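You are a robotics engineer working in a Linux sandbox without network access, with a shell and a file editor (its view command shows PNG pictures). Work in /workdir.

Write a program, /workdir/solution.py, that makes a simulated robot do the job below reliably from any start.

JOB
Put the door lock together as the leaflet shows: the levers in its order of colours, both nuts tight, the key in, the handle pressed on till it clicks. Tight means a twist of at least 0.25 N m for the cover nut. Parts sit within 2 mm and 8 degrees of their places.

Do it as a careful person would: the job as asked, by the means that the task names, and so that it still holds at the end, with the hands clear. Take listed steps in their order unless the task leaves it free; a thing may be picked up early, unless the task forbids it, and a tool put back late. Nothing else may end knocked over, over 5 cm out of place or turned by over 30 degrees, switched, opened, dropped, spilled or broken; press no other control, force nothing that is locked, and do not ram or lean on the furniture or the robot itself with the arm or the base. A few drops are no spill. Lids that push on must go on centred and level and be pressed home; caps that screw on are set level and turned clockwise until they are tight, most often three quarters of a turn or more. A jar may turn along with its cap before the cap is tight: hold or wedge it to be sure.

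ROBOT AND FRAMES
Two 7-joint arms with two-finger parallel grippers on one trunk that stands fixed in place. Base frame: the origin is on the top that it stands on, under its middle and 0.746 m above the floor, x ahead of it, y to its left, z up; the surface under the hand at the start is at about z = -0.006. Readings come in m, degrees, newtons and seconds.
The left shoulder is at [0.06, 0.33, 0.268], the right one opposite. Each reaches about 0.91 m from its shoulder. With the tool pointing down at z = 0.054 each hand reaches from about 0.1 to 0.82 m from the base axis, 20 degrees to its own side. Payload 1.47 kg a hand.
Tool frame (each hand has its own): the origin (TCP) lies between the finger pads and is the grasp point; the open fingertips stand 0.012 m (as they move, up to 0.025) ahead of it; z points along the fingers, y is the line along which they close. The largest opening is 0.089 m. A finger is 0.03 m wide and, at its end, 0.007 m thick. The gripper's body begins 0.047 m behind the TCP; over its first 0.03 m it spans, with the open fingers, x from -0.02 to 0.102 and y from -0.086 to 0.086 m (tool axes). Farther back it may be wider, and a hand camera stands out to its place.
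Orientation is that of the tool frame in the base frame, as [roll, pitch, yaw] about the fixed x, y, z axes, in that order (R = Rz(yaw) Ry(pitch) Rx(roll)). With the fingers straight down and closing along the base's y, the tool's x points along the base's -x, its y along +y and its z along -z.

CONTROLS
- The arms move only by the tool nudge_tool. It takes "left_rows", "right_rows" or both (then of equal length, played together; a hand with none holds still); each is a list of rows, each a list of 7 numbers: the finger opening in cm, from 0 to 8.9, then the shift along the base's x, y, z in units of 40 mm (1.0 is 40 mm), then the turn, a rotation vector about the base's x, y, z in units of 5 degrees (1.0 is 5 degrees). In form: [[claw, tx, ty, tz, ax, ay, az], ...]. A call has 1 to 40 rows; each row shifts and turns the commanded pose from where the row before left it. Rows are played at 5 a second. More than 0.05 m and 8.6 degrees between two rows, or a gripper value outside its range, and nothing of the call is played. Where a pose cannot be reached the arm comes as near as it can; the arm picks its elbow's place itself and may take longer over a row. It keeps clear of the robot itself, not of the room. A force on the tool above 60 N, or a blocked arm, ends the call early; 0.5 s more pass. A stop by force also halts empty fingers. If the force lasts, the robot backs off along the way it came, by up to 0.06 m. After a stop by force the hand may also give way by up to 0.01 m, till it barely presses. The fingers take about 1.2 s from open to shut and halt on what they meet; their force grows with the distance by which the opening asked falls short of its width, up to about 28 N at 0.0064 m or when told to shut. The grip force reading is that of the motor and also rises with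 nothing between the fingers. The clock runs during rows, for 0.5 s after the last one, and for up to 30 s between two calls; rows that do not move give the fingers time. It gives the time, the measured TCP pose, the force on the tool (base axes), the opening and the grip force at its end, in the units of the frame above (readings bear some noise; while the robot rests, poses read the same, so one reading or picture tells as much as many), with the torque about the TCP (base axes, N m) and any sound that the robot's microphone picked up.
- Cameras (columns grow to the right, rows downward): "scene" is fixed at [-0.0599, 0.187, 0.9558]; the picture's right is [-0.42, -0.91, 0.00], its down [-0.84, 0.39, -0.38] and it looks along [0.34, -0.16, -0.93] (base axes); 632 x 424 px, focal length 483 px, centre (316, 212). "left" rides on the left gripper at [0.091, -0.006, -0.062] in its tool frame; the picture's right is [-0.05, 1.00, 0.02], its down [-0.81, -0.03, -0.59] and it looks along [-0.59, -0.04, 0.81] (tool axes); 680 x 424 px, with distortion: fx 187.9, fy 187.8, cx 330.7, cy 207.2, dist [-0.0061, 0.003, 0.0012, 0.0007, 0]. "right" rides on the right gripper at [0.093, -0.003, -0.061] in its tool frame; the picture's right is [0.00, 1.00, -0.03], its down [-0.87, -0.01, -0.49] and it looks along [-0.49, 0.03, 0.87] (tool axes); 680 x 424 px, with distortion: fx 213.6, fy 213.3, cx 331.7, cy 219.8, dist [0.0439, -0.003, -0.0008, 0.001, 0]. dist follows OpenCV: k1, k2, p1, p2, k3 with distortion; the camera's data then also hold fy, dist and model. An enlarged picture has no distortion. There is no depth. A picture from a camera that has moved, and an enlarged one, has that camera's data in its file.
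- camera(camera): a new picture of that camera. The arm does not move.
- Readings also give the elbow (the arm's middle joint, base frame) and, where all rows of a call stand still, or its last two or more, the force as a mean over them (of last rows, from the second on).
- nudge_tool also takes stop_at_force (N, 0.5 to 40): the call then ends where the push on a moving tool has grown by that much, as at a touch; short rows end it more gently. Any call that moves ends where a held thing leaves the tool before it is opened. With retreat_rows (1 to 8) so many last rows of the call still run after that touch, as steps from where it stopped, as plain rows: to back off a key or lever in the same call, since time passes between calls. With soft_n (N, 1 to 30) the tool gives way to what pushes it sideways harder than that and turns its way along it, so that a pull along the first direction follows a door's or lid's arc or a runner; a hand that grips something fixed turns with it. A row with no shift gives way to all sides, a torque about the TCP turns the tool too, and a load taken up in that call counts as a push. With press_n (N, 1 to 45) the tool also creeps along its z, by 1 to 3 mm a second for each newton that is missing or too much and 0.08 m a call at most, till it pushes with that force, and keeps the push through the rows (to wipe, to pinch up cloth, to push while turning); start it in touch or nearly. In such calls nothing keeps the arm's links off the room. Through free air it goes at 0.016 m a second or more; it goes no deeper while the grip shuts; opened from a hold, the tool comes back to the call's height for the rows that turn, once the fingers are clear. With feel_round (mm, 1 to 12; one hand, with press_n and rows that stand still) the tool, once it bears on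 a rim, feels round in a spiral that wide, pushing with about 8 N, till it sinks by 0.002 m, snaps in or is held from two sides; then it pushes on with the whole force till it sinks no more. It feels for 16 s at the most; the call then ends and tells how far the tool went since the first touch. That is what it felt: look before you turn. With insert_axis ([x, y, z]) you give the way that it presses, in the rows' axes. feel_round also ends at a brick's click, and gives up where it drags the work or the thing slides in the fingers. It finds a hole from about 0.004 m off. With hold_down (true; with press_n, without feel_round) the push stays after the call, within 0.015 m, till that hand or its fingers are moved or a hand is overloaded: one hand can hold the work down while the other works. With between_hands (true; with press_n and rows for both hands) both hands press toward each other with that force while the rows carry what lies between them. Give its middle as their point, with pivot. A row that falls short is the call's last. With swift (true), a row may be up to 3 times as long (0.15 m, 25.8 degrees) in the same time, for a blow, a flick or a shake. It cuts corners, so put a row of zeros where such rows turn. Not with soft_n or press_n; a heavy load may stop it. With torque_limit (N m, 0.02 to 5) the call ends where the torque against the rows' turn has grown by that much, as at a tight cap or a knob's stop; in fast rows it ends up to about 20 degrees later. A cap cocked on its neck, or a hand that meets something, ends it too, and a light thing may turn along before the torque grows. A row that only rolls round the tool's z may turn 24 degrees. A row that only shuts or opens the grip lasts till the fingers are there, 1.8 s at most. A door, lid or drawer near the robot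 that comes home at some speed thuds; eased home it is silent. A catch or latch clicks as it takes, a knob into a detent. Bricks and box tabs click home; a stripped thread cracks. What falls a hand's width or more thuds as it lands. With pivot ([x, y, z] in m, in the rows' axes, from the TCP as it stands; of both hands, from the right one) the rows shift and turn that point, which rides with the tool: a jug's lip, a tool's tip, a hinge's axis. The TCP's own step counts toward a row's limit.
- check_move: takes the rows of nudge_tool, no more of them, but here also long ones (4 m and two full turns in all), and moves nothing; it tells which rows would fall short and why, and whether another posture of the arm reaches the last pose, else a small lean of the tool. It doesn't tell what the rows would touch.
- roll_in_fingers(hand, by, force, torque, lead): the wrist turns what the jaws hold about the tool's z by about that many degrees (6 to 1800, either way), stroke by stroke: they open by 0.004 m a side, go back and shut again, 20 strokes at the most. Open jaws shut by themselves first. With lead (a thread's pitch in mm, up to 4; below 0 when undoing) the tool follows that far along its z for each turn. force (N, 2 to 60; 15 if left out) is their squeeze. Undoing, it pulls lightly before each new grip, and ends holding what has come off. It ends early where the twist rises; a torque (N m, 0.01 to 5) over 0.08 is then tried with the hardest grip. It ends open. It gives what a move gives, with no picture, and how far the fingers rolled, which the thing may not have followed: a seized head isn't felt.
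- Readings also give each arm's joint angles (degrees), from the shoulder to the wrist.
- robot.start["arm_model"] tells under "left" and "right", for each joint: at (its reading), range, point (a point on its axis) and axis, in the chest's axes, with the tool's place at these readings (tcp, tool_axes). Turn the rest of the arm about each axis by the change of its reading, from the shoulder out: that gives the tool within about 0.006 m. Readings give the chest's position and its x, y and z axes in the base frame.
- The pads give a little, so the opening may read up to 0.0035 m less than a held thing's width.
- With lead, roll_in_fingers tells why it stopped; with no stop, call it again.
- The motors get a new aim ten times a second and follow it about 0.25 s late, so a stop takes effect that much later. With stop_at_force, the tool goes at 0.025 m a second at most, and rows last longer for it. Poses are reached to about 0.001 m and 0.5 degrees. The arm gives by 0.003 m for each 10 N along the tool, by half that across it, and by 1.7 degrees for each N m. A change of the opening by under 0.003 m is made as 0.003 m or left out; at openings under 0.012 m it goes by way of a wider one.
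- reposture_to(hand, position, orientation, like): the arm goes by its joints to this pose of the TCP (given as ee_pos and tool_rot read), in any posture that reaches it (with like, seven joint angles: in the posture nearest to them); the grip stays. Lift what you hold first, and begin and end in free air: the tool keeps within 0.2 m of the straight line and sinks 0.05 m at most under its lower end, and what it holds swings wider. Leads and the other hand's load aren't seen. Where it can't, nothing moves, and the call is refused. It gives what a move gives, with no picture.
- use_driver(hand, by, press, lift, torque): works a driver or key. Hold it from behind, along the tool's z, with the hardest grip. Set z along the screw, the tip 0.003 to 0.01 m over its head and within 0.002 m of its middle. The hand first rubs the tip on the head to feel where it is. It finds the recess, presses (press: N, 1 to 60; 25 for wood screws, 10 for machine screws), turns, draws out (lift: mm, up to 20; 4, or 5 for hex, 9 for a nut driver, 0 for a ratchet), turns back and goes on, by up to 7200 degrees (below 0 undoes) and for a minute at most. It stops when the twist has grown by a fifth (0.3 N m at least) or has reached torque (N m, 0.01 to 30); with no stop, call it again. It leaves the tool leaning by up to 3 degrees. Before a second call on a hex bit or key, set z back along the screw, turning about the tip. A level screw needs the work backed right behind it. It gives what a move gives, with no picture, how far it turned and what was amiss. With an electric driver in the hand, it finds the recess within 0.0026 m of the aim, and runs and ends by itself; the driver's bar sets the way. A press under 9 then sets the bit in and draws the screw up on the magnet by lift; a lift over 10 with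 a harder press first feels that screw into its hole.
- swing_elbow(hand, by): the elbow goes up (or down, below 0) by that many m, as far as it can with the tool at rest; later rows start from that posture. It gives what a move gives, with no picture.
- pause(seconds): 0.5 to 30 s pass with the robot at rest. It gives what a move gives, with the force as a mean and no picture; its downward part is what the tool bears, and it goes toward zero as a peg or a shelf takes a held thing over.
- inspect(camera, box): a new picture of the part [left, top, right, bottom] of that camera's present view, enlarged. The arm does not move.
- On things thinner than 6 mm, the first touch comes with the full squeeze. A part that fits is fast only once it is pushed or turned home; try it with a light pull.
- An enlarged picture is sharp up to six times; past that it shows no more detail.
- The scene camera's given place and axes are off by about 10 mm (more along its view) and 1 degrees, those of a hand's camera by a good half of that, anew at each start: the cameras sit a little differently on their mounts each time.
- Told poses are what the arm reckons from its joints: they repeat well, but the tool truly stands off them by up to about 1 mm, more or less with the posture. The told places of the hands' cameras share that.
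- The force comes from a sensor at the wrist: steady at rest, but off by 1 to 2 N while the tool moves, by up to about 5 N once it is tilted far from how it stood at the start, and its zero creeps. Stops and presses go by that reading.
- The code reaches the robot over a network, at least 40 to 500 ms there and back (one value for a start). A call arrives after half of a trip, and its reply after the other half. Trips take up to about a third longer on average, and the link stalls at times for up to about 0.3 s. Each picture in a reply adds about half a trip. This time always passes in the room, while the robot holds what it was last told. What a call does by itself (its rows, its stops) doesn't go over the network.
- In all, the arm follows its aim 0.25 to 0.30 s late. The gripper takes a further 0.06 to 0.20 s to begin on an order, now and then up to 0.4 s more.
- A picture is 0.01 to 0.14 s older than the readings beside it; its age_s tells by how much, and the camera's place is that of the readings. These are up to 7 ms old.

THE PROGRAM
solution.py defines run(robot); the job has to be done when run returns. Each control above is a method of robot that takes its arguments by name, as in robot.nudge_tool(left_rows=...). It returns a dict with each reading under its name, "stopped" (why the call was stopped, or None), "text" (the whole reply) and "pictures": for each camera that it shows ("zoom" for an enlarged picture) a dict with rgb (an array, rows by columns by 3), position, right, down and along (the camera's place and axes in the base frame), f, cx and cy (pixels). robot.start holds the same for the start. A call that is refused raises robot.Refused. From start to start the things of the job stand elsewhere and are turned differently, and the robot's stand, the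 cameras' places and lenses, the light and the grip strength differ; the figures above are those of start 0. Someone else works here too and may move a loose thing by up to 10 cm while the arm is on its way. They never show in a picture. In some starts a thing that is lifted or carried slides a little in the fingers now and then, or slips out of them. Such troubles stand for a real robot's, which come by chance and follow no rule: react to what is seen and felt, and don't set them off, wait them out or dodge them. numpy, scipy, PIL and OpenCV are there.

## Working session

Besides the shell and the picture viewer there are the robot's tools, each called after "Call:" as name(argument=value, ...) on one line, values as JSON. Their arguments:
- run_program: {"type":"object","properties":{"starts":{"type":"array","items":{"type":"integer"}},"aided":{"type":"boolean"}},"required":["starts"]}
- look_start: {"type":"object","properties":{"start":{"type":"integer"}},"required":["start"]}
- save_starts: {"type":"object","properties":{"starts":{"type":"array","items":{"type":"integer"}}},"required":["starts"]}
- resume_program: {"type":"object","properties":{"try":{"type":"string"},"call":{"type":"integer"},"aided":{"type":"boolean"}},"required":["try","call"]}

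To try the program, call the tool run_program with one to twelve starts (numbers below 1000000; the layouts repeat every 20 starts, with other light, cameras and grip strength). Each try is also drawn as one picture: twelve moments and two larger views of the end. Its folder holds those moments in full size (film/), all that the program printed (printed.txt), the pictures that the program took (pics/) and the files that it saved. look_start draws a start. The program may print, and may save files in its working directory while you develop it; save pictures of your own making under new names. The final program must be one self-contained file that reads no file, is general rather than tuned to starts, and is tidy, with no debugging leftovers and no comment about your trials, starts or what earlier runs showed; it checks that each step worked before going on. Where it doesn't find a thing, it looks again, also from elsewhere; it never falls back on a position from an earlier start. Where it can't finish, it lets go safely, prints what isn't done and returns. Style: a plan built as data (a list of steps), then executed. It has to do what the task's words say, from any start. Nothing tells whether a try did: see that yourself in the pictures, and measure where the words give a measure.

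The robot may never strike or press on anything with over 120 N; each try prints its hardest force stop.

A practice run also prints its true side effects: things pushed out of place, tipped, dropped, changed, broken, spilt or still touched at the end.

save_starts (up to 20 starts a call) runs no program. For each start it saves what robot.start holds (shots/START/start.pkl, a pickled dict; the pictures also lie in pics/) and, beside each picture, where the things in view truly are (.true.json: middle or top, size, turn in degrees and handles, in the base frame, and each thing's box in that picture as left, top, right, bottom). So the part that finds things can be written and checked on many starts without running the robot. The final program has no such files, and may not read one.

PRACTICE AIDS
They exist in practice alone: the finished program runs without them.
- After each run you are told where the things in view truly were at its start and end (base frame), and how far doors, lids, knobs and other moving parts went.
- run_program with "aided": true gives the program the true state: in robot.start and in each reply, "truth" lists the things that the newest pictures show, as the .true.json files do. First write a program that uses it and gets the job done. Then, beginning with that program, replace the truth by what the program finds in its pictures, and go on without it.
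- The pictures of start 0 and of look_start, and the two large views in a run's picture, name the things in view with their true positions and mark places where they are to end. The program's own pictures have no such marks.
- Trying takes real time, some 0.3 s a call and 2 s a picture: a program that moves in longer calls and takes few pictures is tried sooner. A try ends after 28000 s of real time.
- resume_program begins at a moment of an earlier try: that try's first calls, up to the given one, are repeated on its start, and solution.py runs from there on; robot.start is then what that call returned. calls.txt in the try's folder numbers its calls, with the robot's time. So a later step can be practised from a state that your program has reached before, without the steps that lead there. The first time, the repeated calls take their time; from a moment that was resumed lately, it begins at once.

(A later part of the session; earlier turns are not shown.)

View /workdir/dev/a.png

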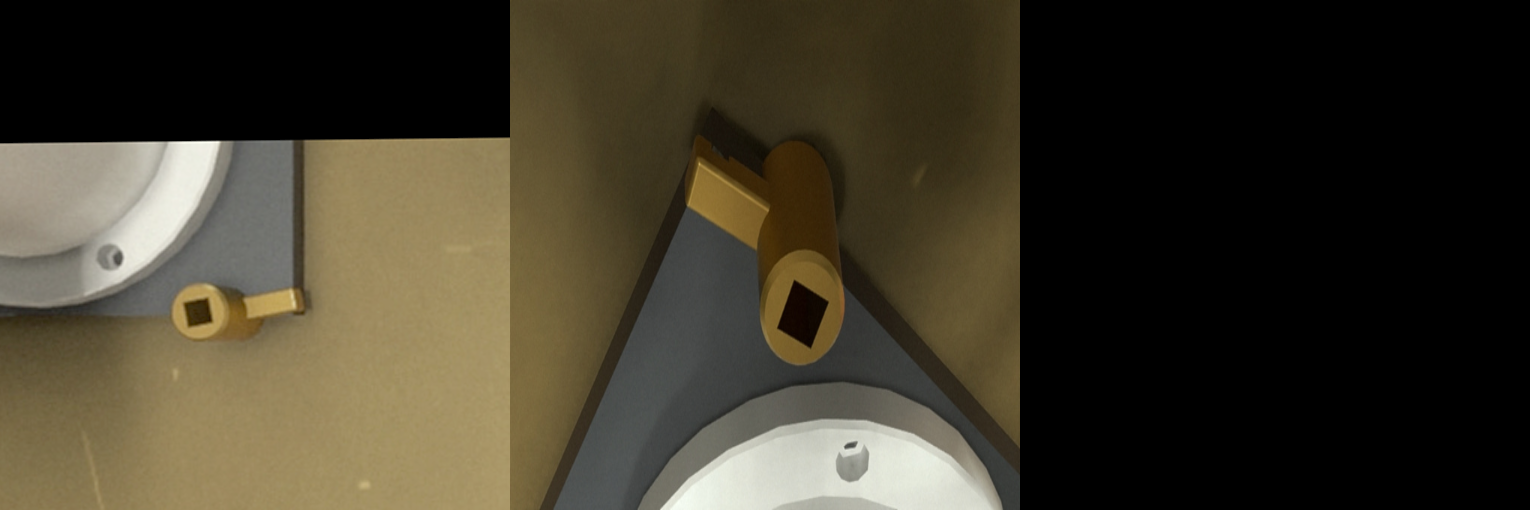

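```bash
cd /workdir && ls src dev && wc -l src/*
```

```text
dev:
__pycache__
a.png
b.png
ba.py
ed.py
full.py
hooks.py
kin0.py
ld.py
leaf.pkl
lg.sh
lib0.py
lock.py
m0.png
m1.py
m1.txt
m11.npy
m12.png
m18.png
m2.py
m3.py
m4.py
m6.png
meas.py
mfit.py
mk.sh
mont.py
o1.txt
o2.txt
ortho0.py
part.sh
r1.py
r2.py
r3.py
r4.py
r5.py
resume.tpl
scores.py
sph.py
sum.sh
survey_data.py
t1.py
t10.py
t11.py
t12.py
t13.py
t14.py
t2.py
t3.py
t4.py
t5.py
t6.py
t7.py
t8.py
t9.py
tn.py
tp.py
tr.py
tt20.pkl
tt21.pkl
tt22.pkl
tt23.pkl
tt24.pkl
tt25.pkl
tt26.pkl
tt27.pkl
tt28.pkl
tt29.pkl
tt30.pkl
tt31.pkl
tt32.pkl
tt33.pkl
tt34.pkl
tt35.pkl
tt36.pkl
tt37.pkl
tt38.pkl
tt39.pkl
x11.npy

src:
10_geometry.py
20_kinematics.py
30_shapes.py
35_drawings.py
40_vision.py
45_search.py
50_room.py
55_arm.py
60_parts.py
65_bench.py
70_steps.py
75_nuts.py
80_plan.py
   75 src/10_geometry.py
   80 src/20_kinematics.py
  168 src/30_shapes.py
  147 src/35_drawings.py
  159 src/40_vision.py
   89 src/45_search.py
  117 src/50_room.py
  192 src/55_arm.py
  134 src/60_parts.py
  290 src/65_bench.py
  312 src/70_steps.py
  134 src/75_nuts.py
   83 src/80_plan.py
 1980 total
```

```bash
cd /workdir && cat src/50_room.py src/55_arm.py
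```

```text
# ---------------------------------------------------------------- room for the arms

CLUTTER, RACKS = 85.0, 18.0
HOVER = 100.0
BODY_MARGIN = 18.0
UNSEEN_LEAFLET = pose(430, 0, 0, -90) @ LEAFLET_SLOPE, (-900, 0, -300), (900, 330, 0)
HOME = {"left": np.array([5.0, -20, 0, 70, 0, 130, 0]), "right": np.array([-40.0, -35, 20, 80, 0, 135, 0])}
PARKED = {hand: arm_spheres(other, HOME[other])[:2] for hand, other in (HANDS, HANDS[::-1])}


def box_distance(points, low, high):
    """Distance from an upright box, negative inside it."""
    beyond = np.maximum(np.subtract(low, points), np.subtract(points, high))
    return norm(np.maximum(beyond, 0)) + np.minimum(beyond.max(-1), 0)


def sphere_gap(centres, radii, others, other_radii, axis=(-1, -2)):
    """The least gap between two sets of spheres; with axis -1, for each of the first set."""
    squares = ((centres ** 2).sum(-1)[..., None] + (others ** 2).sum(-1)[..., None, :]
               - 2 * centres @ np.swapaxes(others, -1, -2))
    return (np.sqrt(np.maximum(squares, 0)) - radii[:, None] - other_radii).min(axis)


def joint_path(*stations):
    return np.vstack([np.linspace(a, b, int(np.abs(b - a).max() / 5) + 3) for a, b in itertools.pairwise(stations)])


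@dataclass
class Room:
    """What the arms keep clear of. Walls are taken to stand just beyond what has been seen of the table."""
    table: float = -5.0
    right: float = -440.0
    back: float = 660.0
    blocks: dict = field(default_factory=lambda: {"leaflet": UNSEEN_LEAFLET})
    refused: dict = field(default_factory=lambda: {hand: [] for hand in HANDS})

    def distance(self, points):
        pole = norm(points[..., :2] - (-40, 0)) - np.where(points[..., 2] < 110, 65, 45)
        gaps = [points[..., 1] - self.right, self.back - points[..., 0], pole]
        return np.min(gaps + [box_distance(apply(inv(T), points), *ends) for T, *ends in self.blocks.values()], axis=0)

    def clearance(self, hand, q, load=None):
        """How near an arm comes to the room or the robot. A load, as points on the tool, also clears the clutter."""
        centres, radii, links = arm_spheres(hand, q)
        arm, near, far = (links > 0) & (links < 8), links < 2, links > 4
        over_table = centres[..., 2] - self.table - np.where(links < 7, CLUTTER, RACKS)
        to_robot = np.minimum(sphere_gap(centres[..., far, :], radii[far], centres[..., near, :], radii[near]),
                              sphere_gap(centres, radii, *PARKED[hand]))
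        gaps = [(self.distance(centres) - radii)[..., arm].min(-1),
                ((over_table - radii) * np.where(links < 7, 1, 3))[..., arm].min(-1),
                np.maximum(to_robot - BODY_MARGIN, to_robot / 2)]
        if load is not None:
            tool = link_poses(hand, q)[-1]
            points = load @ np.swapaxes(tool[..., :3, :3], -1, -2) + tool[..., None, :3, 3]
            gaps += [self.distance(points).min(-1), 4 * (points[..., 2].min(-1) - self.table - CLUTTER),
                     sphere_gap(points, np.zeros(len(load)), centres[..., near, :], radii[near])]
        return np.min(gaps, axis=0)

    def strain(self, hand, q):
        """How awkward each posture is; infinite where it would touch something."""
        gap = self.clearance(hand, q)
        spare = np.c_[np.minimum(q - JOINT_LOW, JOINT_HIGH - q), q[:, 3] - 23]
        cost = (q[:, 2] ** 2 + q[:, 4] ** 2) / 80 ** 2 + 5 * np.exp(-spare / 12).sum(1)
        cost += 8 * np.exp(-gap / 20) + 40 * np.exp(-gap / 6)
        for posture in self.refused[hand]:
            cost += np.select([norm((q - posture)[:, :6]) < near for near in (15, 30)], (np.inf, 20))
        return np.where(gap > 5, cost, np.inf)

    def best_posture(self, hand, high, low=None, wrist=1):
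        """The strain and joint angles at tool pose `high`, from which the tool can go straight on to `low`.

        The wrist should bend to the side that the sign of `wrist` tells: bending it over swings the tool wide.
        """
        q = postures(hand, high)
        below = q if low is None else postures(hand, low)
        if not len(q) or not len(below):
            return np.inf, None
        jump = np.abs(q[:, None] - below)[..., [0, 2, 4, 6]].max(-1)
        cost = (self.strain(hand, q) + (self.strain(hand, below) + (jump / 25) ** 4).min(1)) / 2
        cost += 25 * (wrist * q[:, 5] < 0)
        return cost.min(), q[cost.argmin()]


def route(room, hand, start, goal, load, other=None):
    """Postures that lead from start to goal, each reached by turning all joints evenly, or None."""
    def gaps(q):
        gap = room.clearance(hand, q, load)
        return gap if other is None else np.minimum(gap, sphere_gap(*arm_spheres(hand, q)[:2], *other))

    def free(a, b):
        path = joint_path(a, b)
        trail = link_poses(hand, path)[-1][:, :3, 3]
        chord = np.linspace(trail[0], trail[-1], 20)
        if norm(trail[:, None] - chord).min(1).max() > 170 or trail[:, 2].min() < chord[:, 2].min() - 40:
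            return False
        gap = gaps(path)
        gone = np.arange(len(gap)) - 2
        return np.all(gap >= np.minimum(15, np.minimum(gap[0] + gone, gap[-1] + gone[::-1])))

    if other is not None and sphere_gap(*arm_spheres(hand, goal)[:2], *other) < 0:
        return None
    if free(start, goal):
        return [goal]
    lifts = np.array([(0, -up, 0, -out, 0, up + out, 0) for up, out in ((6, 0), (3, 10), (15, 0), (10, 20), (25, -10))])
    lifted = (np.linspace(start, goal, 5)[:, None] + lifts).reshape(-1, 7)
    scatter = np.random.default_rng(0).normal(size=(24, *lifted.shape)) * np.linspace(5, 40, 24)[:, None, None]
    vias = np.vstack([lifted, np.r_[start[:6], goal[6]], np.r_[goal[:6], start[6]], *(lifted + scatter)])
    vias = np.clip(vias, JOINT_LOW + 10, JOINT_HIGH - 10)
    trees = [[start]], [[goal]]
    for via in vias[gaps(vias) > 15]:
        nearest = [sorted(tree, key=lambda way: 40 * len(way) + norm(way[-1] - via))[:3] for tree in trees]
        out, back = ways = [next((way + [via] for way in some if free(way[-1], via)), None) for some in nearest]
        if out and back:
            return out[1:] + back[-2::-1]
        for tree, way in zip(trees, ways):
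            tree += [way] if way else []
    return None
# ---------------------------------------------------------------- driving an arm

WIDE_OPEN = 89.0
BARE_HAND = np.array([(x, y, 25.0) for x in (-16, 16) for y in (-45, 45)] + [(102, 0, -47)])


class Setback(Exception):
    """Something went wrong that a fresh attempt may mend."""


def camera_pose(picture):
    T = pose(*1000 * np.asarray(picture["position"]))
    T[:3, :3] = Rotation.from_matrix(np.c_[picture["right"], picture["down"], picture["along"]]).as_matrix()
    return T


class Arm:
    """One arm with its gripper and its camera."""

    def __init__(self, robot, hand, readings, room):
        self.robot, self.hand, self.readings, self.room = robot, hand, readings, room
        self.other = self.part = self.hold = self.held = self.source = None
        self.aim = self.tool = self.told_pose()
        self.opening, self.calibrated, self.pressing, self.clicked = WIDE_OPEN, False, False, False
        self.lens = robot.camera(camera=hand)["pictures"][hand]
        self.told_mount = self.mount = inv(self.tool) @ camera_pose(self.lens)

    def reading(self, name):
        return np.array(self.readings[f"{self.hand}_{name}"], float)

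    def told_pose(self):
        T = pose(*1000 * self.reading("ee_pos"))
        T[:3, :3] = Rotation.from_euler("xyz", self.reading("tool_rot"), degrees=True).as_matrix()
        return T

    @property
    def joints(self):
        return self.reading("joint angles") * JOINT_SIGN[self.hand]

    @property
    def gap(self):
        return 1000 * float(self.reading("finger_gap"))

    @property
    def holding(self):
        return self.part is not None and self.gap > max(self.hold.width - 4, self.opening + 1.2)

    @property
    def load(self):
        """Points of the hand and of what it holds, in the tool's frame."""
        return BARE_HAND if self.part is None else np.vstack([BARE_HAND, apply(self.held, self.part.shape.sample(40))])

    def call(self, control, **arguments):
        try:
            reply = getattr(self.robot, control)(**arguments)
        except self.robot.Refused as refusal:
            raise Setback(f"the robot refused {control}: {refusal}") from refusal
        self.readings.update(reply)
        self.tool = self.told_pose()
        self.clicked |= bool(re.search("heard.*(snap|click)", reply["text"]))
        return reply

    def move(self, *targets, step=25.0, turn=8.0, **options):
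        """Goes straight through the tool poses, by at most `step` and `turn` a row."""
        rows = []
        for a, b in itertools.pairwise((self.aim, *targets)):
            shift, swing = b[:3, 3] - a[:3, 3], turn_of(b @ inv(a))
            n = int(max(norm(shift) / step, norm(swing) / turn)) + 1
            rows += [[self.opening / 10, *(shift / 40 / n).tolist(), *(swing / 5 / n).tolist()]] * n
        for first in range(0, len(rows), 40):
            reply = self.call("nudge_tool", **{f"{self.hand}_rows": rows[first:first + 40]}, **options)
            if reply["stopped"]:
                break
        miss = np.inf if reply["stopped"] or "press_n" in options else norm((self.tool - targets[-1])[:3, 3])
        self.aim = targets[-1] if miss < 10 else self.tool
        if miss > 20 and not options:
            raise Setback(f"the {self.hand} hand did not get there: {reply['stopped'] or 'out of reach'}")
        return reply

    def creep(self, target, force=4.0, step=1.0):
        """Goes toward a pose until it touches something; tells whether it did."""
        return bool(self.move(target, step=step, stop_at_force=force)["stopped"])

    def lower(self, depth, force=4.0, step=1.0):
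        return self.creep(pose(z=-depth) @ self.aim, force, step)

    def weigh(self):
        self.call("pause", seconds=0.6)
        return -self.reading("ft_force")[2]

    def press(self, force, rows=1, **options):
        """Pushes straight down."""
        self.pressing = True
        self.move(*[self.aim] * rows, press_n=force, insert_axis=[0, 0, -1], **options)

    def lift_off(self):
        """Ends a push; the arm has sprung under it, so the tool only follows after a while."""
        start = self.tool[2, 3]
        for _ in range(8):
            if self.pressing:
                self.move(pose(z=15) @ self.aim, step=5)
                self.pressing = self.tool[2, 3] < start + 10

    def rise(self):
        """Lifts the hand and its load straight up, clear of the things on the table."""
        self.lift_off()
        lack = self.room.table + HOVER - apply(self.aim, self.load)[:, 2].min()
        if lack > 1:
            self.move(*(pose(z=lack * share) @ self.aim for share in np.linspace(0.2, 1, int(lack / 15) + 2) ** 2))

    def grip(self, opening):
        if opening != self.opening:
            self.opening = float(opening)
            self.call("nudge_tool", **{f"{self.hand}_rows": [[self.opening / 10] + [0.0] * 6]})

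    def reposture(self, q):
        """Turns the joints evenly to a posture; tells whether the robot would."""
        T = link_poses(self.hand, q)[-1]
        try:
            reply = self.call("reposture_to", hand=self.hand, position=(T[:3, 3] / 1000).tolist(),
                              orientation=Rotation.from_matrix(T[:3, :3]).as_euler("xyz", degrees=True).tolist(),
                              like=(q * JOINT_SIGN[self.hand]).tolist())
        except Setback:
            return False
        self.aim = self.tool if reply["stopped"] else T
        if reply["stopped"]:
            raise Setback(f"the {self.hand} arm was stopped: {reply['stopped']}")
        return True

    def follow(self, stations):
        """Goes through postures. A stretch that is refused is taken in short steps, close to a base by straight ones."""
        for goal in itertools.filterfalse(self.reposture, stations):
            steps = np.linspace(self.joints, goal, int(norm(goal - self.joints) / 30) + 2)[1:]
            for q in itertools.filterfalse(self.reposture, steps):
                self.move(link_poses(self.hand, q)[-1])
                if norm(q - self.joints) > 40:
                    raise Setback(f"the {self.hand} arm does not get into its posture")

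    def go(self, goal):
        """Goes to a posture through free air; one that it cannot get to is shunned from then on."""
        other = arm_spheres(self.other.hand, self.other.joints)[:2]
        stations = route(self.room, self.hand, self.joints, goal, self.load, other)
        try:
            if not stations:
                raise Setback(f"the {self.hand} arm finds no free way")
            self.follow(stations)
        except Setback:
            self.room.refused[self.hand].append(goal)
            raise

    def park(self):
        if norm(self.joints - HOME[self.hand]) > 20:
            self.go(HOME[self.hand])

    def travel(self, goal):
        """Goes to a posture once the other arm is out of the way."""
        self.other.park()
        self.go(goal)

    def look(self, points, margin=1.1):
        """An enlarged picture that holds as many of the points as the camera sees."""
        lens = self.lens
        ahead = apply(inv(self.tool @ self.mount), points)
        ahead = np.clip(ahead / np.maximum(ahead[:, 2:], 1), -2, 2)
        matrix = np.array([[lens["f"], 0, lens["cx"]], [0, lens.get("fy", lens["f"]), lens["cy"]], [0, 0, 1]])
        uv = cv2.projectPoints(ahead, np.zeros(3), np.zeros(3), matrix, np.array(lens.get("dist", [0] * 5), float))[0]
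        size = np.array(lens["rgb"].shape[1::-1])
        low, high = np.clip([uv.min((0, 1)), uv.max((0, 1))], 0, size)
        half = size * np.clip(margin * ((high - low) / size).max(), 1 / 6, 0.9) / 2
        middle = np.clip((low + high) / 2, half, size - half)
        frame = np.rint(np.r_[middle - half, middle + half]).astype(int).tolist()
        picture = self.call("inspect", camera=self.hand, box=frame)["pictures"]["zoom"]
        self.tool = tool = camera_pose(picture) @ inv(self.told_mount)
        return View(picture["rgb"], tool @ self.mount, picture["f"], np.array([picture["cx"], picture["cy"]]) - 0.5,
                    draw_fingers(self.gap).weighted(0).moved(tool), tool)

    def calibrate(self):
        """Finds how the camera truly sits on the hand from pictures of the fingers."""
        if self.calibrated:
            return
        self.grip(WIDE_OPEN)
        fingers = draw_fingers(self.gap)
        points = fingers.edges[:, :3]
        views = [replace(self.look(apply(self.tool, points[side * points[:, 1] > 0]), 1.4), screens=Shape())
                 for side in (-1, 1)]
        tool, slack = views[-1].tool, (4, 4, 4, 0.6, 0.6, 0.6)
        starts = (tool @ pose(*shift) for shift in itertools.product((-9, -3, 3, 9), repeat=3))
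        best = max((fit(fingers, start, views, slack, 8) for start in starts), key=lambda f: f.score)
        best = fit(fingers, best.pose, views, slack, 1)
        if best.score < 0.55:
            raise Setback(f"the {self.hand} camera cannot make out the fingers")
        self.mount, self.calibrated = inv(best.pose) @ tool @ self.mount, True
```

```bash
cd /workdir && cat src/60_parts.py src/65_bench.py
```

```text
# ---------------------------------------------------------------- the parts, their grips and their seats

LEVER_HUES = {"red": 355, "yellow": 45, "green": 120, "blue": 222}
LEVERS = [f"{which} lever" for which in ("first", "second", "third", "fourth")]
LEVER_LABEL = np.array([(x, y, LEVER_THICKNESS) for x in range(11, 22, 2) for y in range(-4, 7, 2)])
FACES = {"z": pose(), "-z": DOWN, "x": rotation(1, -90), "-x": rotation(1, 90), "y": rotation(0, 90),
         "-y": rotation(0, -90)}


@dataclass
class Grip:
    """The point between the fingertips and the tool's heading, in a part's frame, and the width that is held.

    A tool that leans, toward its camera if by more than zero, holds the part with the fingers' lower corners.
    A grip has a cost if it keeps the camera from seeing what matters.
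    """
    frame: np.ndarray
    width: float
    lean: float = 0.0
    cost: float = 0.0

    @property
    def tool(self):
        side = np.sign(self.lean)
        leaning = pose(2 * side, 0, 4) @ rotation(1, self.lean) @ pose(-11.85 * side, 0, -4)
        return self.frame @ leaning @ DOWN @ pose(z=-fingertip(self.width))


def grips(point, width, *headings, cost=0.0):
    return [Grip(pose(*point, heading), width, cost=cost) for heading in headings]


def resized(T, size):
    return pose(*T[:3, 3] * (size - 1)) @ T


@dataclass(eq=False)
class Part:
    """A thing on the table.

    seat: its place in the case's frame; entry: the height in that frame at which it may first touch on its way in;
    period: the turn after which it looks the same, 0 if it is round; rest: its height over the table at the start;
    faces: its axes that may point up after a fall; berth: middle and radius of the area on the stand where it waits;
    socketed: it stands in a hole there; flat: the fingertips feel for what it lies on; drop: how far over its seat
    the fingers run out of room; mate: the part that it goes onto; wobble: how far it may lean; play: how far from
    its seat it may seem to be when it has been set in; weight: the most that it weighs, in N.
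    """
    name: str
    shape: Shape
    seat: np.ndarray = field(default_factory=pose)
    entry: float = RIM
    grips: list = ()
    period: float = 360
    rest: float = 0.0
    faces: str = "z -z"
    berth: tuple = None
    socketed: bool = False
    flat: bool = False
    drop: float = 0.0
    mate: str = None
    coiled: bool = False
    wobble: float = 0.4
    play: float = 2.0
    weight: float = 5.0
    colour: str = None
    place: np.ndarray = None
    fitted: np.ndarray = None
    lost: bool = True
    handled: bool = False
    tried: tuple = ()

    def scaled(self, size):
        return replace(self, shape=self.shape.scaled(size), seat=resized(self.seat, size), entry=self.entry * size,
                       grips=[replace(g, frame=resized(g.frame, size), width=g.width * size) for g in self.grips],
                       rest=self.rest * size, berth=self.berth and tuple(size * np.array(self.berth)))

    def alike(self, T):
        """The poses in which it looks as it does in T."""
        return [T @ pose(yaw=yaw) for yaw in range(0, 360, self.period or 15)]

    def nearest(self, T, like):
        """Of the poses that look like T, the one that is turned most like another."""
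        return min(self.alike(T), key=lambda option: abs(yaw_of(inv(option) @ like)))

    def colour_fits(self, T, views):
        """Whether its label, if it has one, shows the right colour at this pose."""
        label = apply(T, LEVER_LABEL)
        return self.colour in (None, colour_of(max(views, key=lambda view: view.merit(label).sum()).colours(label)))

    def seated(self, T):
        """Whether a pose in the case's frame is its seat."""
        off = inv(self.nearest(self.seat, T)) @ T
        turn = max(tilt_of(off), abs(yaw_of(off)) if self.period else 0)
        return norm(apply(off, self.shape.middle) - self.shape.middle) < self.play and turn < 2.2 * self.play


def list_parts(size):
    parts = [
        Part("case", draw_case(), wobble=0.1),
        Part("stand", draw_stand(), wobble=0.1),
        Part("cover", draw_cover(), pose(z=RIM), 39.5,
             grips((4, -5.8, 3.8), 15.13, 0, 180) + grips((7.7, -3, 3.8), 32.63, 90, -90), rest=15.5),
        Part("latch bolt", draw_latch(), pose(56.4, 31.0, FLOOR), RIM, grips((14.8, -1.5, 10.5), 29.63, 90, -90),
             faces="z -z y -y"),
        Part("dead bolt", draw_dead_bolt(), pose(52.2, -11.65, FLOOR), RIM, grips((16.75, 0, 6), 33.5, 90, -90),
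             faces="z -z y -y"),
        *(Part(name, draw_lever(), pose(*PIVOT, 6.2 + layer * LEVER_THICKNESS), RIM, grips((41, 0, 0.2), 24.9, 0, 180),
               rest=15, faces="z", flat=True) for layer, name in enumerate(LEVERS)),
        Part("rose", draw_rose(), pose(*HUB, LID), 59.4, grips((0, 0, 1.2), 40.6, 0), 0, flat=True, mate="spindle"),
        Part("follower", draw_follower(), pose(*HUB, FLOOR), RIM,
             grips((0, 0, 16), 18.3, 0, 180) + grips((0, 0, 20), 18.3, *range(30, 360, 60)), faces="z -z x -x"),
        *(Part(f"{which} nut", draw_nut(), pose(*stud, LID + THREAD), 39.5, grips((0, 0, 12), 22.9, 0), 0,
               faces="z -z x", play=3) for which, stud in zip(("first", "second"), STUDS)),
        Part("spacer", draw_spacer(), pose(*PIVOT, 17.2), RIM, grips((0, 0, 0.6), 15.56, 0), 0, faces="z", flat=True),
        Part("handle", draw_handle(), pose(*HUB, 35.4), 59.4,
             grips((-12, 0, 31), 17.8, 0) + grips((-12, 0, 31), 17.8, 180, cost=25), rest=STAND_TOP,
             faces="y -y", berth=(15, 30, 40), mate="spindle", wobble=1.5, play=7, weight=1.2),
        Part("spring", draw_spring(), pose(41.7, 26.1, 14.1), 28, grips((0, 0, -2.6), 27.4, 90), 180, rest=26.3,
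             faces="z", berth=(50, -16, 38), drop=10, coiled=True, play=7),
        Part("key", draw_key(), pose(*KEYWAY, FLOOR), LID, grips((0, 0, 52), 4.6, 90, -90), rest=2.9, faces="x -x",
             berth=(-14.75, -18.35, 5), socketed=True, mate="cover", wobble=2, play=3, weight=0.25),
        Part("spindle", draw_spindle(), pose(*HUB, FLOOR), LID, grips((0, 0, 43), 7.68, 0), 90, rest=2.9, faces="x",
             berth=(-67.7, -18.3, 5), socketed=True, mate="follower", wobble=2, play=3, weight=0.25),
    ]
    return {part.name: part.scaled(size) for part in parts}


def colour_of(pixels):
    """The lever colour that the pixels show, if any."""
    if len(pixels):
        hue, saturation, _ = cv2.cvtColor(np.float32([[np.median(pixels, axis=0)]]), cv2.COLOR_RGB2HSV)[0, 0]
        if saturation > 0.08:
            return min(LEVER_HUES, key=lambda colour: abs(wrap(hue - LEVER_HUES[colour])))
    return None
# ---------------------------------------------------------------- finding things on the bench

SURVEY_X, SURVEY_HEIGHT = 330.0, 400.0
GLIMPSED, FOUND, CONFIRMED = 0.3, 0.42, 0.5
LEDGES = 0, 8, 16, 24, 32


class Defeat(Exception):
    """The job cannot be finished."""


def overhead(x, y, z, yaws=range(0, 360, 30)):
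    """Camera poses that look straight down; at yaw 0 the hand is on the camera's left."""
    return [pose(x, y, z, yaw + 180) @ DOWN for yaw in yaws]


def around(point, reach):
    return np.array([(*corner, 0) for corner in rectangle(-reach, reach, -reach, reach)]) + point


class Bench:
    """The two arms, and what is known of the things on the table."""

    def __init__(self, robot):
        self.room, self.size, self.parts, self.views = Room(), 1.0, list_parts(1.0), []
        readings = dict(robot.start)
        left, right = self.arms = [Arm(robot, hand, readings, self.room) for hand in HANDS]
        left.other, right.other = right, left
        centres, radii, _ = arm_spheres(right.hand, right.joints)
        self.room.right = min(self.room.right, (centres[:, 1] - radii).min())

    @property
    def case(self):
        return self.parts["case"]

    @property
    def stand(self):
        return self.parts["stand"]

    @property
    def loose(self):
        return [part for part in self.parts.values() if not part.lost and part.fitted is None]

    def assembly(self, but=None):
        """The case with what is in it so far, in the case's frame."""
        return sum((part.shape.moved(part.fitted).weighted(0.5) for part in self.parts.values()
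                    if part.fitted is not None and part is not but), self.case.shape)

    def surroundings(self, but=None):
        """All things other than one."""
        shapes = [part.shape.moved(part.place) for part in self.loose if part not in (but, self.case)]
        return sum(shapes, self.assembly(but).moved(self.case.place))

    def look_of(self, part):
        return self.assembly() if part is self.case else part.shape

    def berth(self, part):
        return self.stand.place @ pose(*part.berth[:2], part.rest)

    def berthed(self, part):
        """Whether a part waits in its place on the stand."""
        if not part.berth or part.place is None or self.stand.place is None:
            return False
        off = inv(self.berth(part)) @ part.place
        return norm(off[:2, 3]) < part.berth[2] + 3 and abs(off[2, 3]) < 6 and tilt_of(off) < 15

    def over_case(self, part):
        edges = self.case.shape.edges[:, :2]
        return box_distance(apply(inv(self.case.place) @ part.place, part.shape.middle)[:2], edges.min(0), edges.max(0)) < 0

    def accept(self, part):
        """Counts a part as fitted if it lies in its seat; tells whether it does."""
        if part.fitted is None and part.seated(inv(self.case.place) @ part.place):
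            part.fitted = inv(self.case.place) @ part.place
        return part.fitted is not None

    def note(self, part, place):
        if part is self.stand:
            for other in list(filter(self.berthed, self.parts.values())):
                other.place = place @ inv(part.place) @ other.place
        part.place, part.lost = place, False

    def visit(self, cameras):
        """Brings the hand that gets there most easily to one of the camera poses."""
        options = [(*self.room.best_posture(arm.hand, camera @ inv(arm.mount)), arm)
                   for camera in cameras for arm in self.arms if arm.part is None]
        options = [(cost + norm(q - arm.joints) / 300, q, arm) for cost, q, arm in options if cost < np.inf]
        for _, q, arm in sorted(options, key=lambda option: option[0])[:4]:
            with contextlib.suppress(Setback):
                arm.travel(q)
                arm.grip(WIDE_OPEN)
                arm.calibrate()
                return arm
        raise Setback("no camera gets to where it should look")

    def hover(self, point, height):
        """Brings a camera over a point, or else part of the way there from the case."""
        for x, y in np.linspace(point[:2], self.case.place[:2, 3], 5)[:3]:
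            with contextlib.suppress(Setback):
                return self.visit(overhead(x, y, self.room.table + height))
        raise Setback("no camera gets to where it should look")

    def sweep(self, x, y, yaws):
        """Pictures of a strip across the table, if a camera gets over it."""
        with contextlib.suppress(Setback):
            arm = self.visit(overhead(x, y, SURVEY_HEIGHT, yaws))
            for across, along in itertools.product(((-340, 20), (-20, 340)), ((-300, -50), (-70, 180))):
                tile = [(*corner, SURVEY_HEIGHT) for corner in rectangle(*across, *along)]
                self.views.append(arm.look(apply(arm.tool @ arm.mount, tile), 1.0))

    def close_chart(self, point, reach, cell):
        """A chart of the table round a point, from fresh pictures."""
        point = np.r_[point[:2], self.room.table + 20]
        arm = self.hover(point, 300)
        views = [arm.look(around(corner, 0.6 * reach), 1.0) for corner in around(point, reach / 2)]
        return Chart(views, point - reach, point + reach, cell)

    def may_lie(self, part, points):
        """Which points a part may lie at: not on its twin, nor on other things unless it has been handled."""
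        sheet, *corners = self.room.blocks["leaflet"]
        free = (self.room.distance(points) > -60) & (box_distance(apply(inv(sheet), points), *corners) > 3)
        for other in self.parts.values():
            twin = not part.colour and np.array_equal(other.shape.edges, part.shape.edges)
            if other is not part and not other.lost and (twin or other.fitted is None and not part.handled):
                place = other.place if other.fitted is None else self.case.place @ other.fitted
                edges = other.shape.edges[:, :2]
                free &= box_distance(apply(inv(place), points)[..., :2], edges.min(0), edges.max(0)) > 2
        return free

    def sightings(self, part, chart):
        """What looks like a part on a chart, the likeliest first. One that was handled may have fallen anyhow."""
        table, found = self.room.table, []
        if part.berth and not self.stand.lost:
            berth = self.berth(part)
            found += chart.candidates(part.shape, berth[2, 3], yaw_of(berth) + np.array([-45, 45]), 8,
                                      lambda points: norm(points - berth[:3, 3]) < part.berth[2])
        rests = [(pose(), height) for height in {0, part.rest} if not part.berth]
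        if part.handled:
            rests = [(FACES[face], ledge - apply(FACES[face], part.shape.surface())[:, 2].min())
                     for face, ledge in itertools.product(part.faces.split(), LEDGES)]
        for face, height in rests:
            yaws = 0, 360 if tilt_of(face) else part.period
            found += [replace(f, pose=f.pose @ face) for f in chart.candidates(
                self.look_of(part).moved(face), table + height, yaws, 6, lambda points: self.may_lie(part, points))]
        return sorted((f for f in found if f.score > GLIMPSED and part.colour_fits(f.pose, chart.views)),
                      key=lambda f: -f.score)

    def find(self, part, chart):
        for found in self.sightings(part, chart)[:1]:
            if found.score > FOUND:
                self.note(part, found.pose)

    def confirm(self, part, guess):
        """Measures a part from three places close over it; tells whether it is there."""
        shape = self.look_of(part)
        arm = self.hover(apply(guess, shape.middle), 235)
        views = []
        for tool in [arm.aim @ pose(*shift) for shift in disc(32, n=3)]:
            arm.move(tool)
            views.append(arm.look(apply(guess, shape.sample(200)), 1.3))
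        found = match(shape, guess, views, (3, 3, 2, part.wobble, part.wobble, 4), (3, 3, 4 * part.handled, 0, 0, 0))
        if part.handled:
            askew = match(shape, found.pose, views, (3, 3, 4, 6, 6, 4), (0, 0, 7, 14, 14, 0))
            found = askew if askew.score > found.score + 0.06 else found
        if found.score > CONFIRMED and part.colour_fits(found.pose, views):
            self.note(part, found.pose)
        return not part.lost

    def seek(self, part):
        """Looks for a lost part, first round where it was last and then all over the bench."""
        likely = self.berth(part) if part.berth else self.case.place
        last = apply(likely if part.place is None else part.place, part.shape.middle)[:2]
        spots = [(x, self.case.place[1, 3] + y) for x in (190, 440) for y in (-400, -130, 130, 400)]
        tried = []
        for spot in [last, *sorted(spots, key=lambda spot: norm(spot - last))]:
            with contextlib.suppress(Setback):
                limit = len(tried) + 3
                for found in self.sightings(part, self.close_chart(spot, 180, 1.0)):
                    points = apply(found.pose, part.shape.sample(10))
                    if len(tried) < limit and all(norm(points - other).max() > 10 for other in tried):
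                        tried.append(points)
                        if self.confirm(part, found.pose):
                            self.fence()
                            return
            part.handled = bool(part.grips)
        raise Defeat(f"the {part.name} is nowhere to be found")

    def fence(self):
        """Keeps the arms from whatever stands to the left of this job's things, and from the wall to their right."""
        left = max(apply(part.place, part.shape.middle)[1] for part in self.parts.values() if not part.lost)
        sheet, low, high = UNSEEN_LEAFLET
        self.room.blocks["other leaflet"] = sheet, low, (-left - 70, *high[1:])
        self.room.blocks["other job"] = pose(), (130, left + 70, -50), (700, 1200, self.room.table + CLUTTER)


def find_case(bench):
    """Finds the case; seen from several heights, it tells the parts' size and the table's height."""
    room, shape = bench.room, draw_case()
    shift = len(bench.views)
    for y, yaw in ((250, 180), (20, 0), (-190, 0)):
        bench.sweep(SURVEY_X - shift, y - 2 * shift, [yaw])
    chart = Chart(bench.views, (10, -800), (640, 540), 2.5)
    rough = chart.candidates(shape, room.table, height_slack=6, stretch=0.03)[0]
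    if rough.score < GLIMPSED:
        raise Setback("the case is not to be found")
    x, y, room.table = rough.pose[:3, 3]
    room.right = min(room.right, y - 100)
    lows = [pose(x, y, room.table + 85, yaw) @ pose(-15) @ DOWN for yaw in range(0, 360, 30)]
    cost, q, arm, low = min(((*room.best_posture(arm.hand, pose(z=120) @ low, low), arm, low)
                             for arm in bench.arms for low in lows), key=lambda option: option[0])
    if cost == np.inf:
        raise Setback("the case is out of reach")
    arm.travel(q)
    arm.calibrate()
    found, eyes, rays = rough, [], []
    for height in (120, 80, 40, 0):
        arm.move(pose(z=height) @ low)
        view = arm.look(apply(rough.pose, shape.sample(200)))
        for reach in (6, 3):
            found = match(shape.scaled(rough.size), found.pose, [view], (4, 4, 4, 0.5, 0.5, 2), (8, 8, 8, 0, 0, 0),
                          reach=reach, sure=0.6)
        if found.score < CONFIRMED:
            raise Setback("the case is not where it was seen")
        eyes.append(view.camera[:3, 3])
        rays.append(found.pose[:3, 3] - eyes[-1])
    spread = rays - np.mean(rays, axis=0)
    stretch = -np.sum(spread * eyes) / np.sum(spread ** 2)
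    if (eyes + stretch * np.array(rays)).std(0).max() > 1.5:
        raise Setback("the case moved while it was measured")
    x, y, room.table = eyes[-1] + stretch * rays[-1]
    bench.size = stretch * rough.size
    bench.parts = list_parts(bench.size)
    bench.note(bench.case, pose(x, y, room.table, yaw_of(found.pose)))
    arm.rise()
    if y < -100:
        bench.sweep(SURVEY_X, room.right + 60, [0])


def find_leaflet(bench, y):
    """Looks for the leaflet from in front of it; gives the arm that looks, and the sheet's pose and size."""
    arm = bench.visit([pose(320, y, 380, -90) @ rotation(0, 48) @ DOWN @ pose(yaw=roll)
                       for roll in (0, 30, 150, 180, 210, 330)])
    views = [arm.look(apply(arm.tool @ arm.mount, around((x, 0, 400), 200)), 1.0) for x in (-160, 160)]
    chart, room, fits = Chart(bench.views + views, (400, y - 400), (760, y + 400), 2.5), bench.room, []
    for size in np.arange(0.8, 1.2, 0.02):
        sheet = draw_leaflet().scaled(size)
        for guess in chart.search(Shape(sheet.edges[sheet.edges[:, 2] < 175 * size]), room.table, (-120, -60), 2):
            found = fit(sheet, guess, views, (4, 4, 1, 0.3, 0.3, 2), 8, 0.01)
            fits.append(replace(found, size=size * found.size))
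    best = max(fits, key=lambda found: found.score * min(found.seen, 500))
    if best.score < 0.62:
        raise Setback("the leaflet is not to be found")
    sheet = best.pose @ LEAFLET_SLOPE
    room.blocks["leaflet"] = sheet, best.size * np.array([-222, 0, -300]), best.size * np.array([222, 322, 0])
    room.back = apply(sheet, (0, 322 * best.size, 0))[0] + 20
    return arm, sheet, best.size


def read_leaflet(bench):
    """Reads the order of the levers' colours from the leaflet's panels, from as many places as it takes."""
    order = [None] * len(LEVERS)
    for shift in (0, 60, -60, 150, -150):
        with contextlib.suppress(Setback):
            arm, sheet, size = find_leaflet(bench, bench.case.place[1, 3] + shift)
            for k, label in enumerate(LEAFLET_LABELS):
                patch = apply(sheet, size * np.vstack([around((*label, 0), reach) for reach in (0.5, 1, 1.5, 2, 2.5)]))
                order[k] = colour_of(arm.look(patch).colours(patch)) or order[k]
            if set(order) == set(LEVER_HUES):
                for name, colour in zip(LEVERS, order):
                    bench.parts[name].colour = colour
                return
    raise Defeat("the leaflet's colours cannot be read")


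def find_parts(bench):
    y = bench.case.place[1, 3]
    chart = Chart(bench.views, (10, y - 520), (640, y + 520))
    for part in bench.parts.values():
        if part.lost and not part.berth:
            bench.find(part, chart)
    bench.fence()
    bench.room.right = min(bench.room.right, bench.surroundings().edges[:, 1].min() - 130)
    if bench.stand.lost:
        bench.seek(bench.stand)
    chart = bench.close_chart(apply(bench.stand.place, (0, 10, 0)), 125, 0.7)
    for part in bench.parts.values():
        if part is bench.stand or part.berth:
            bench.find(part, chart)
        if part.lost:
            bench.seek(part)
```

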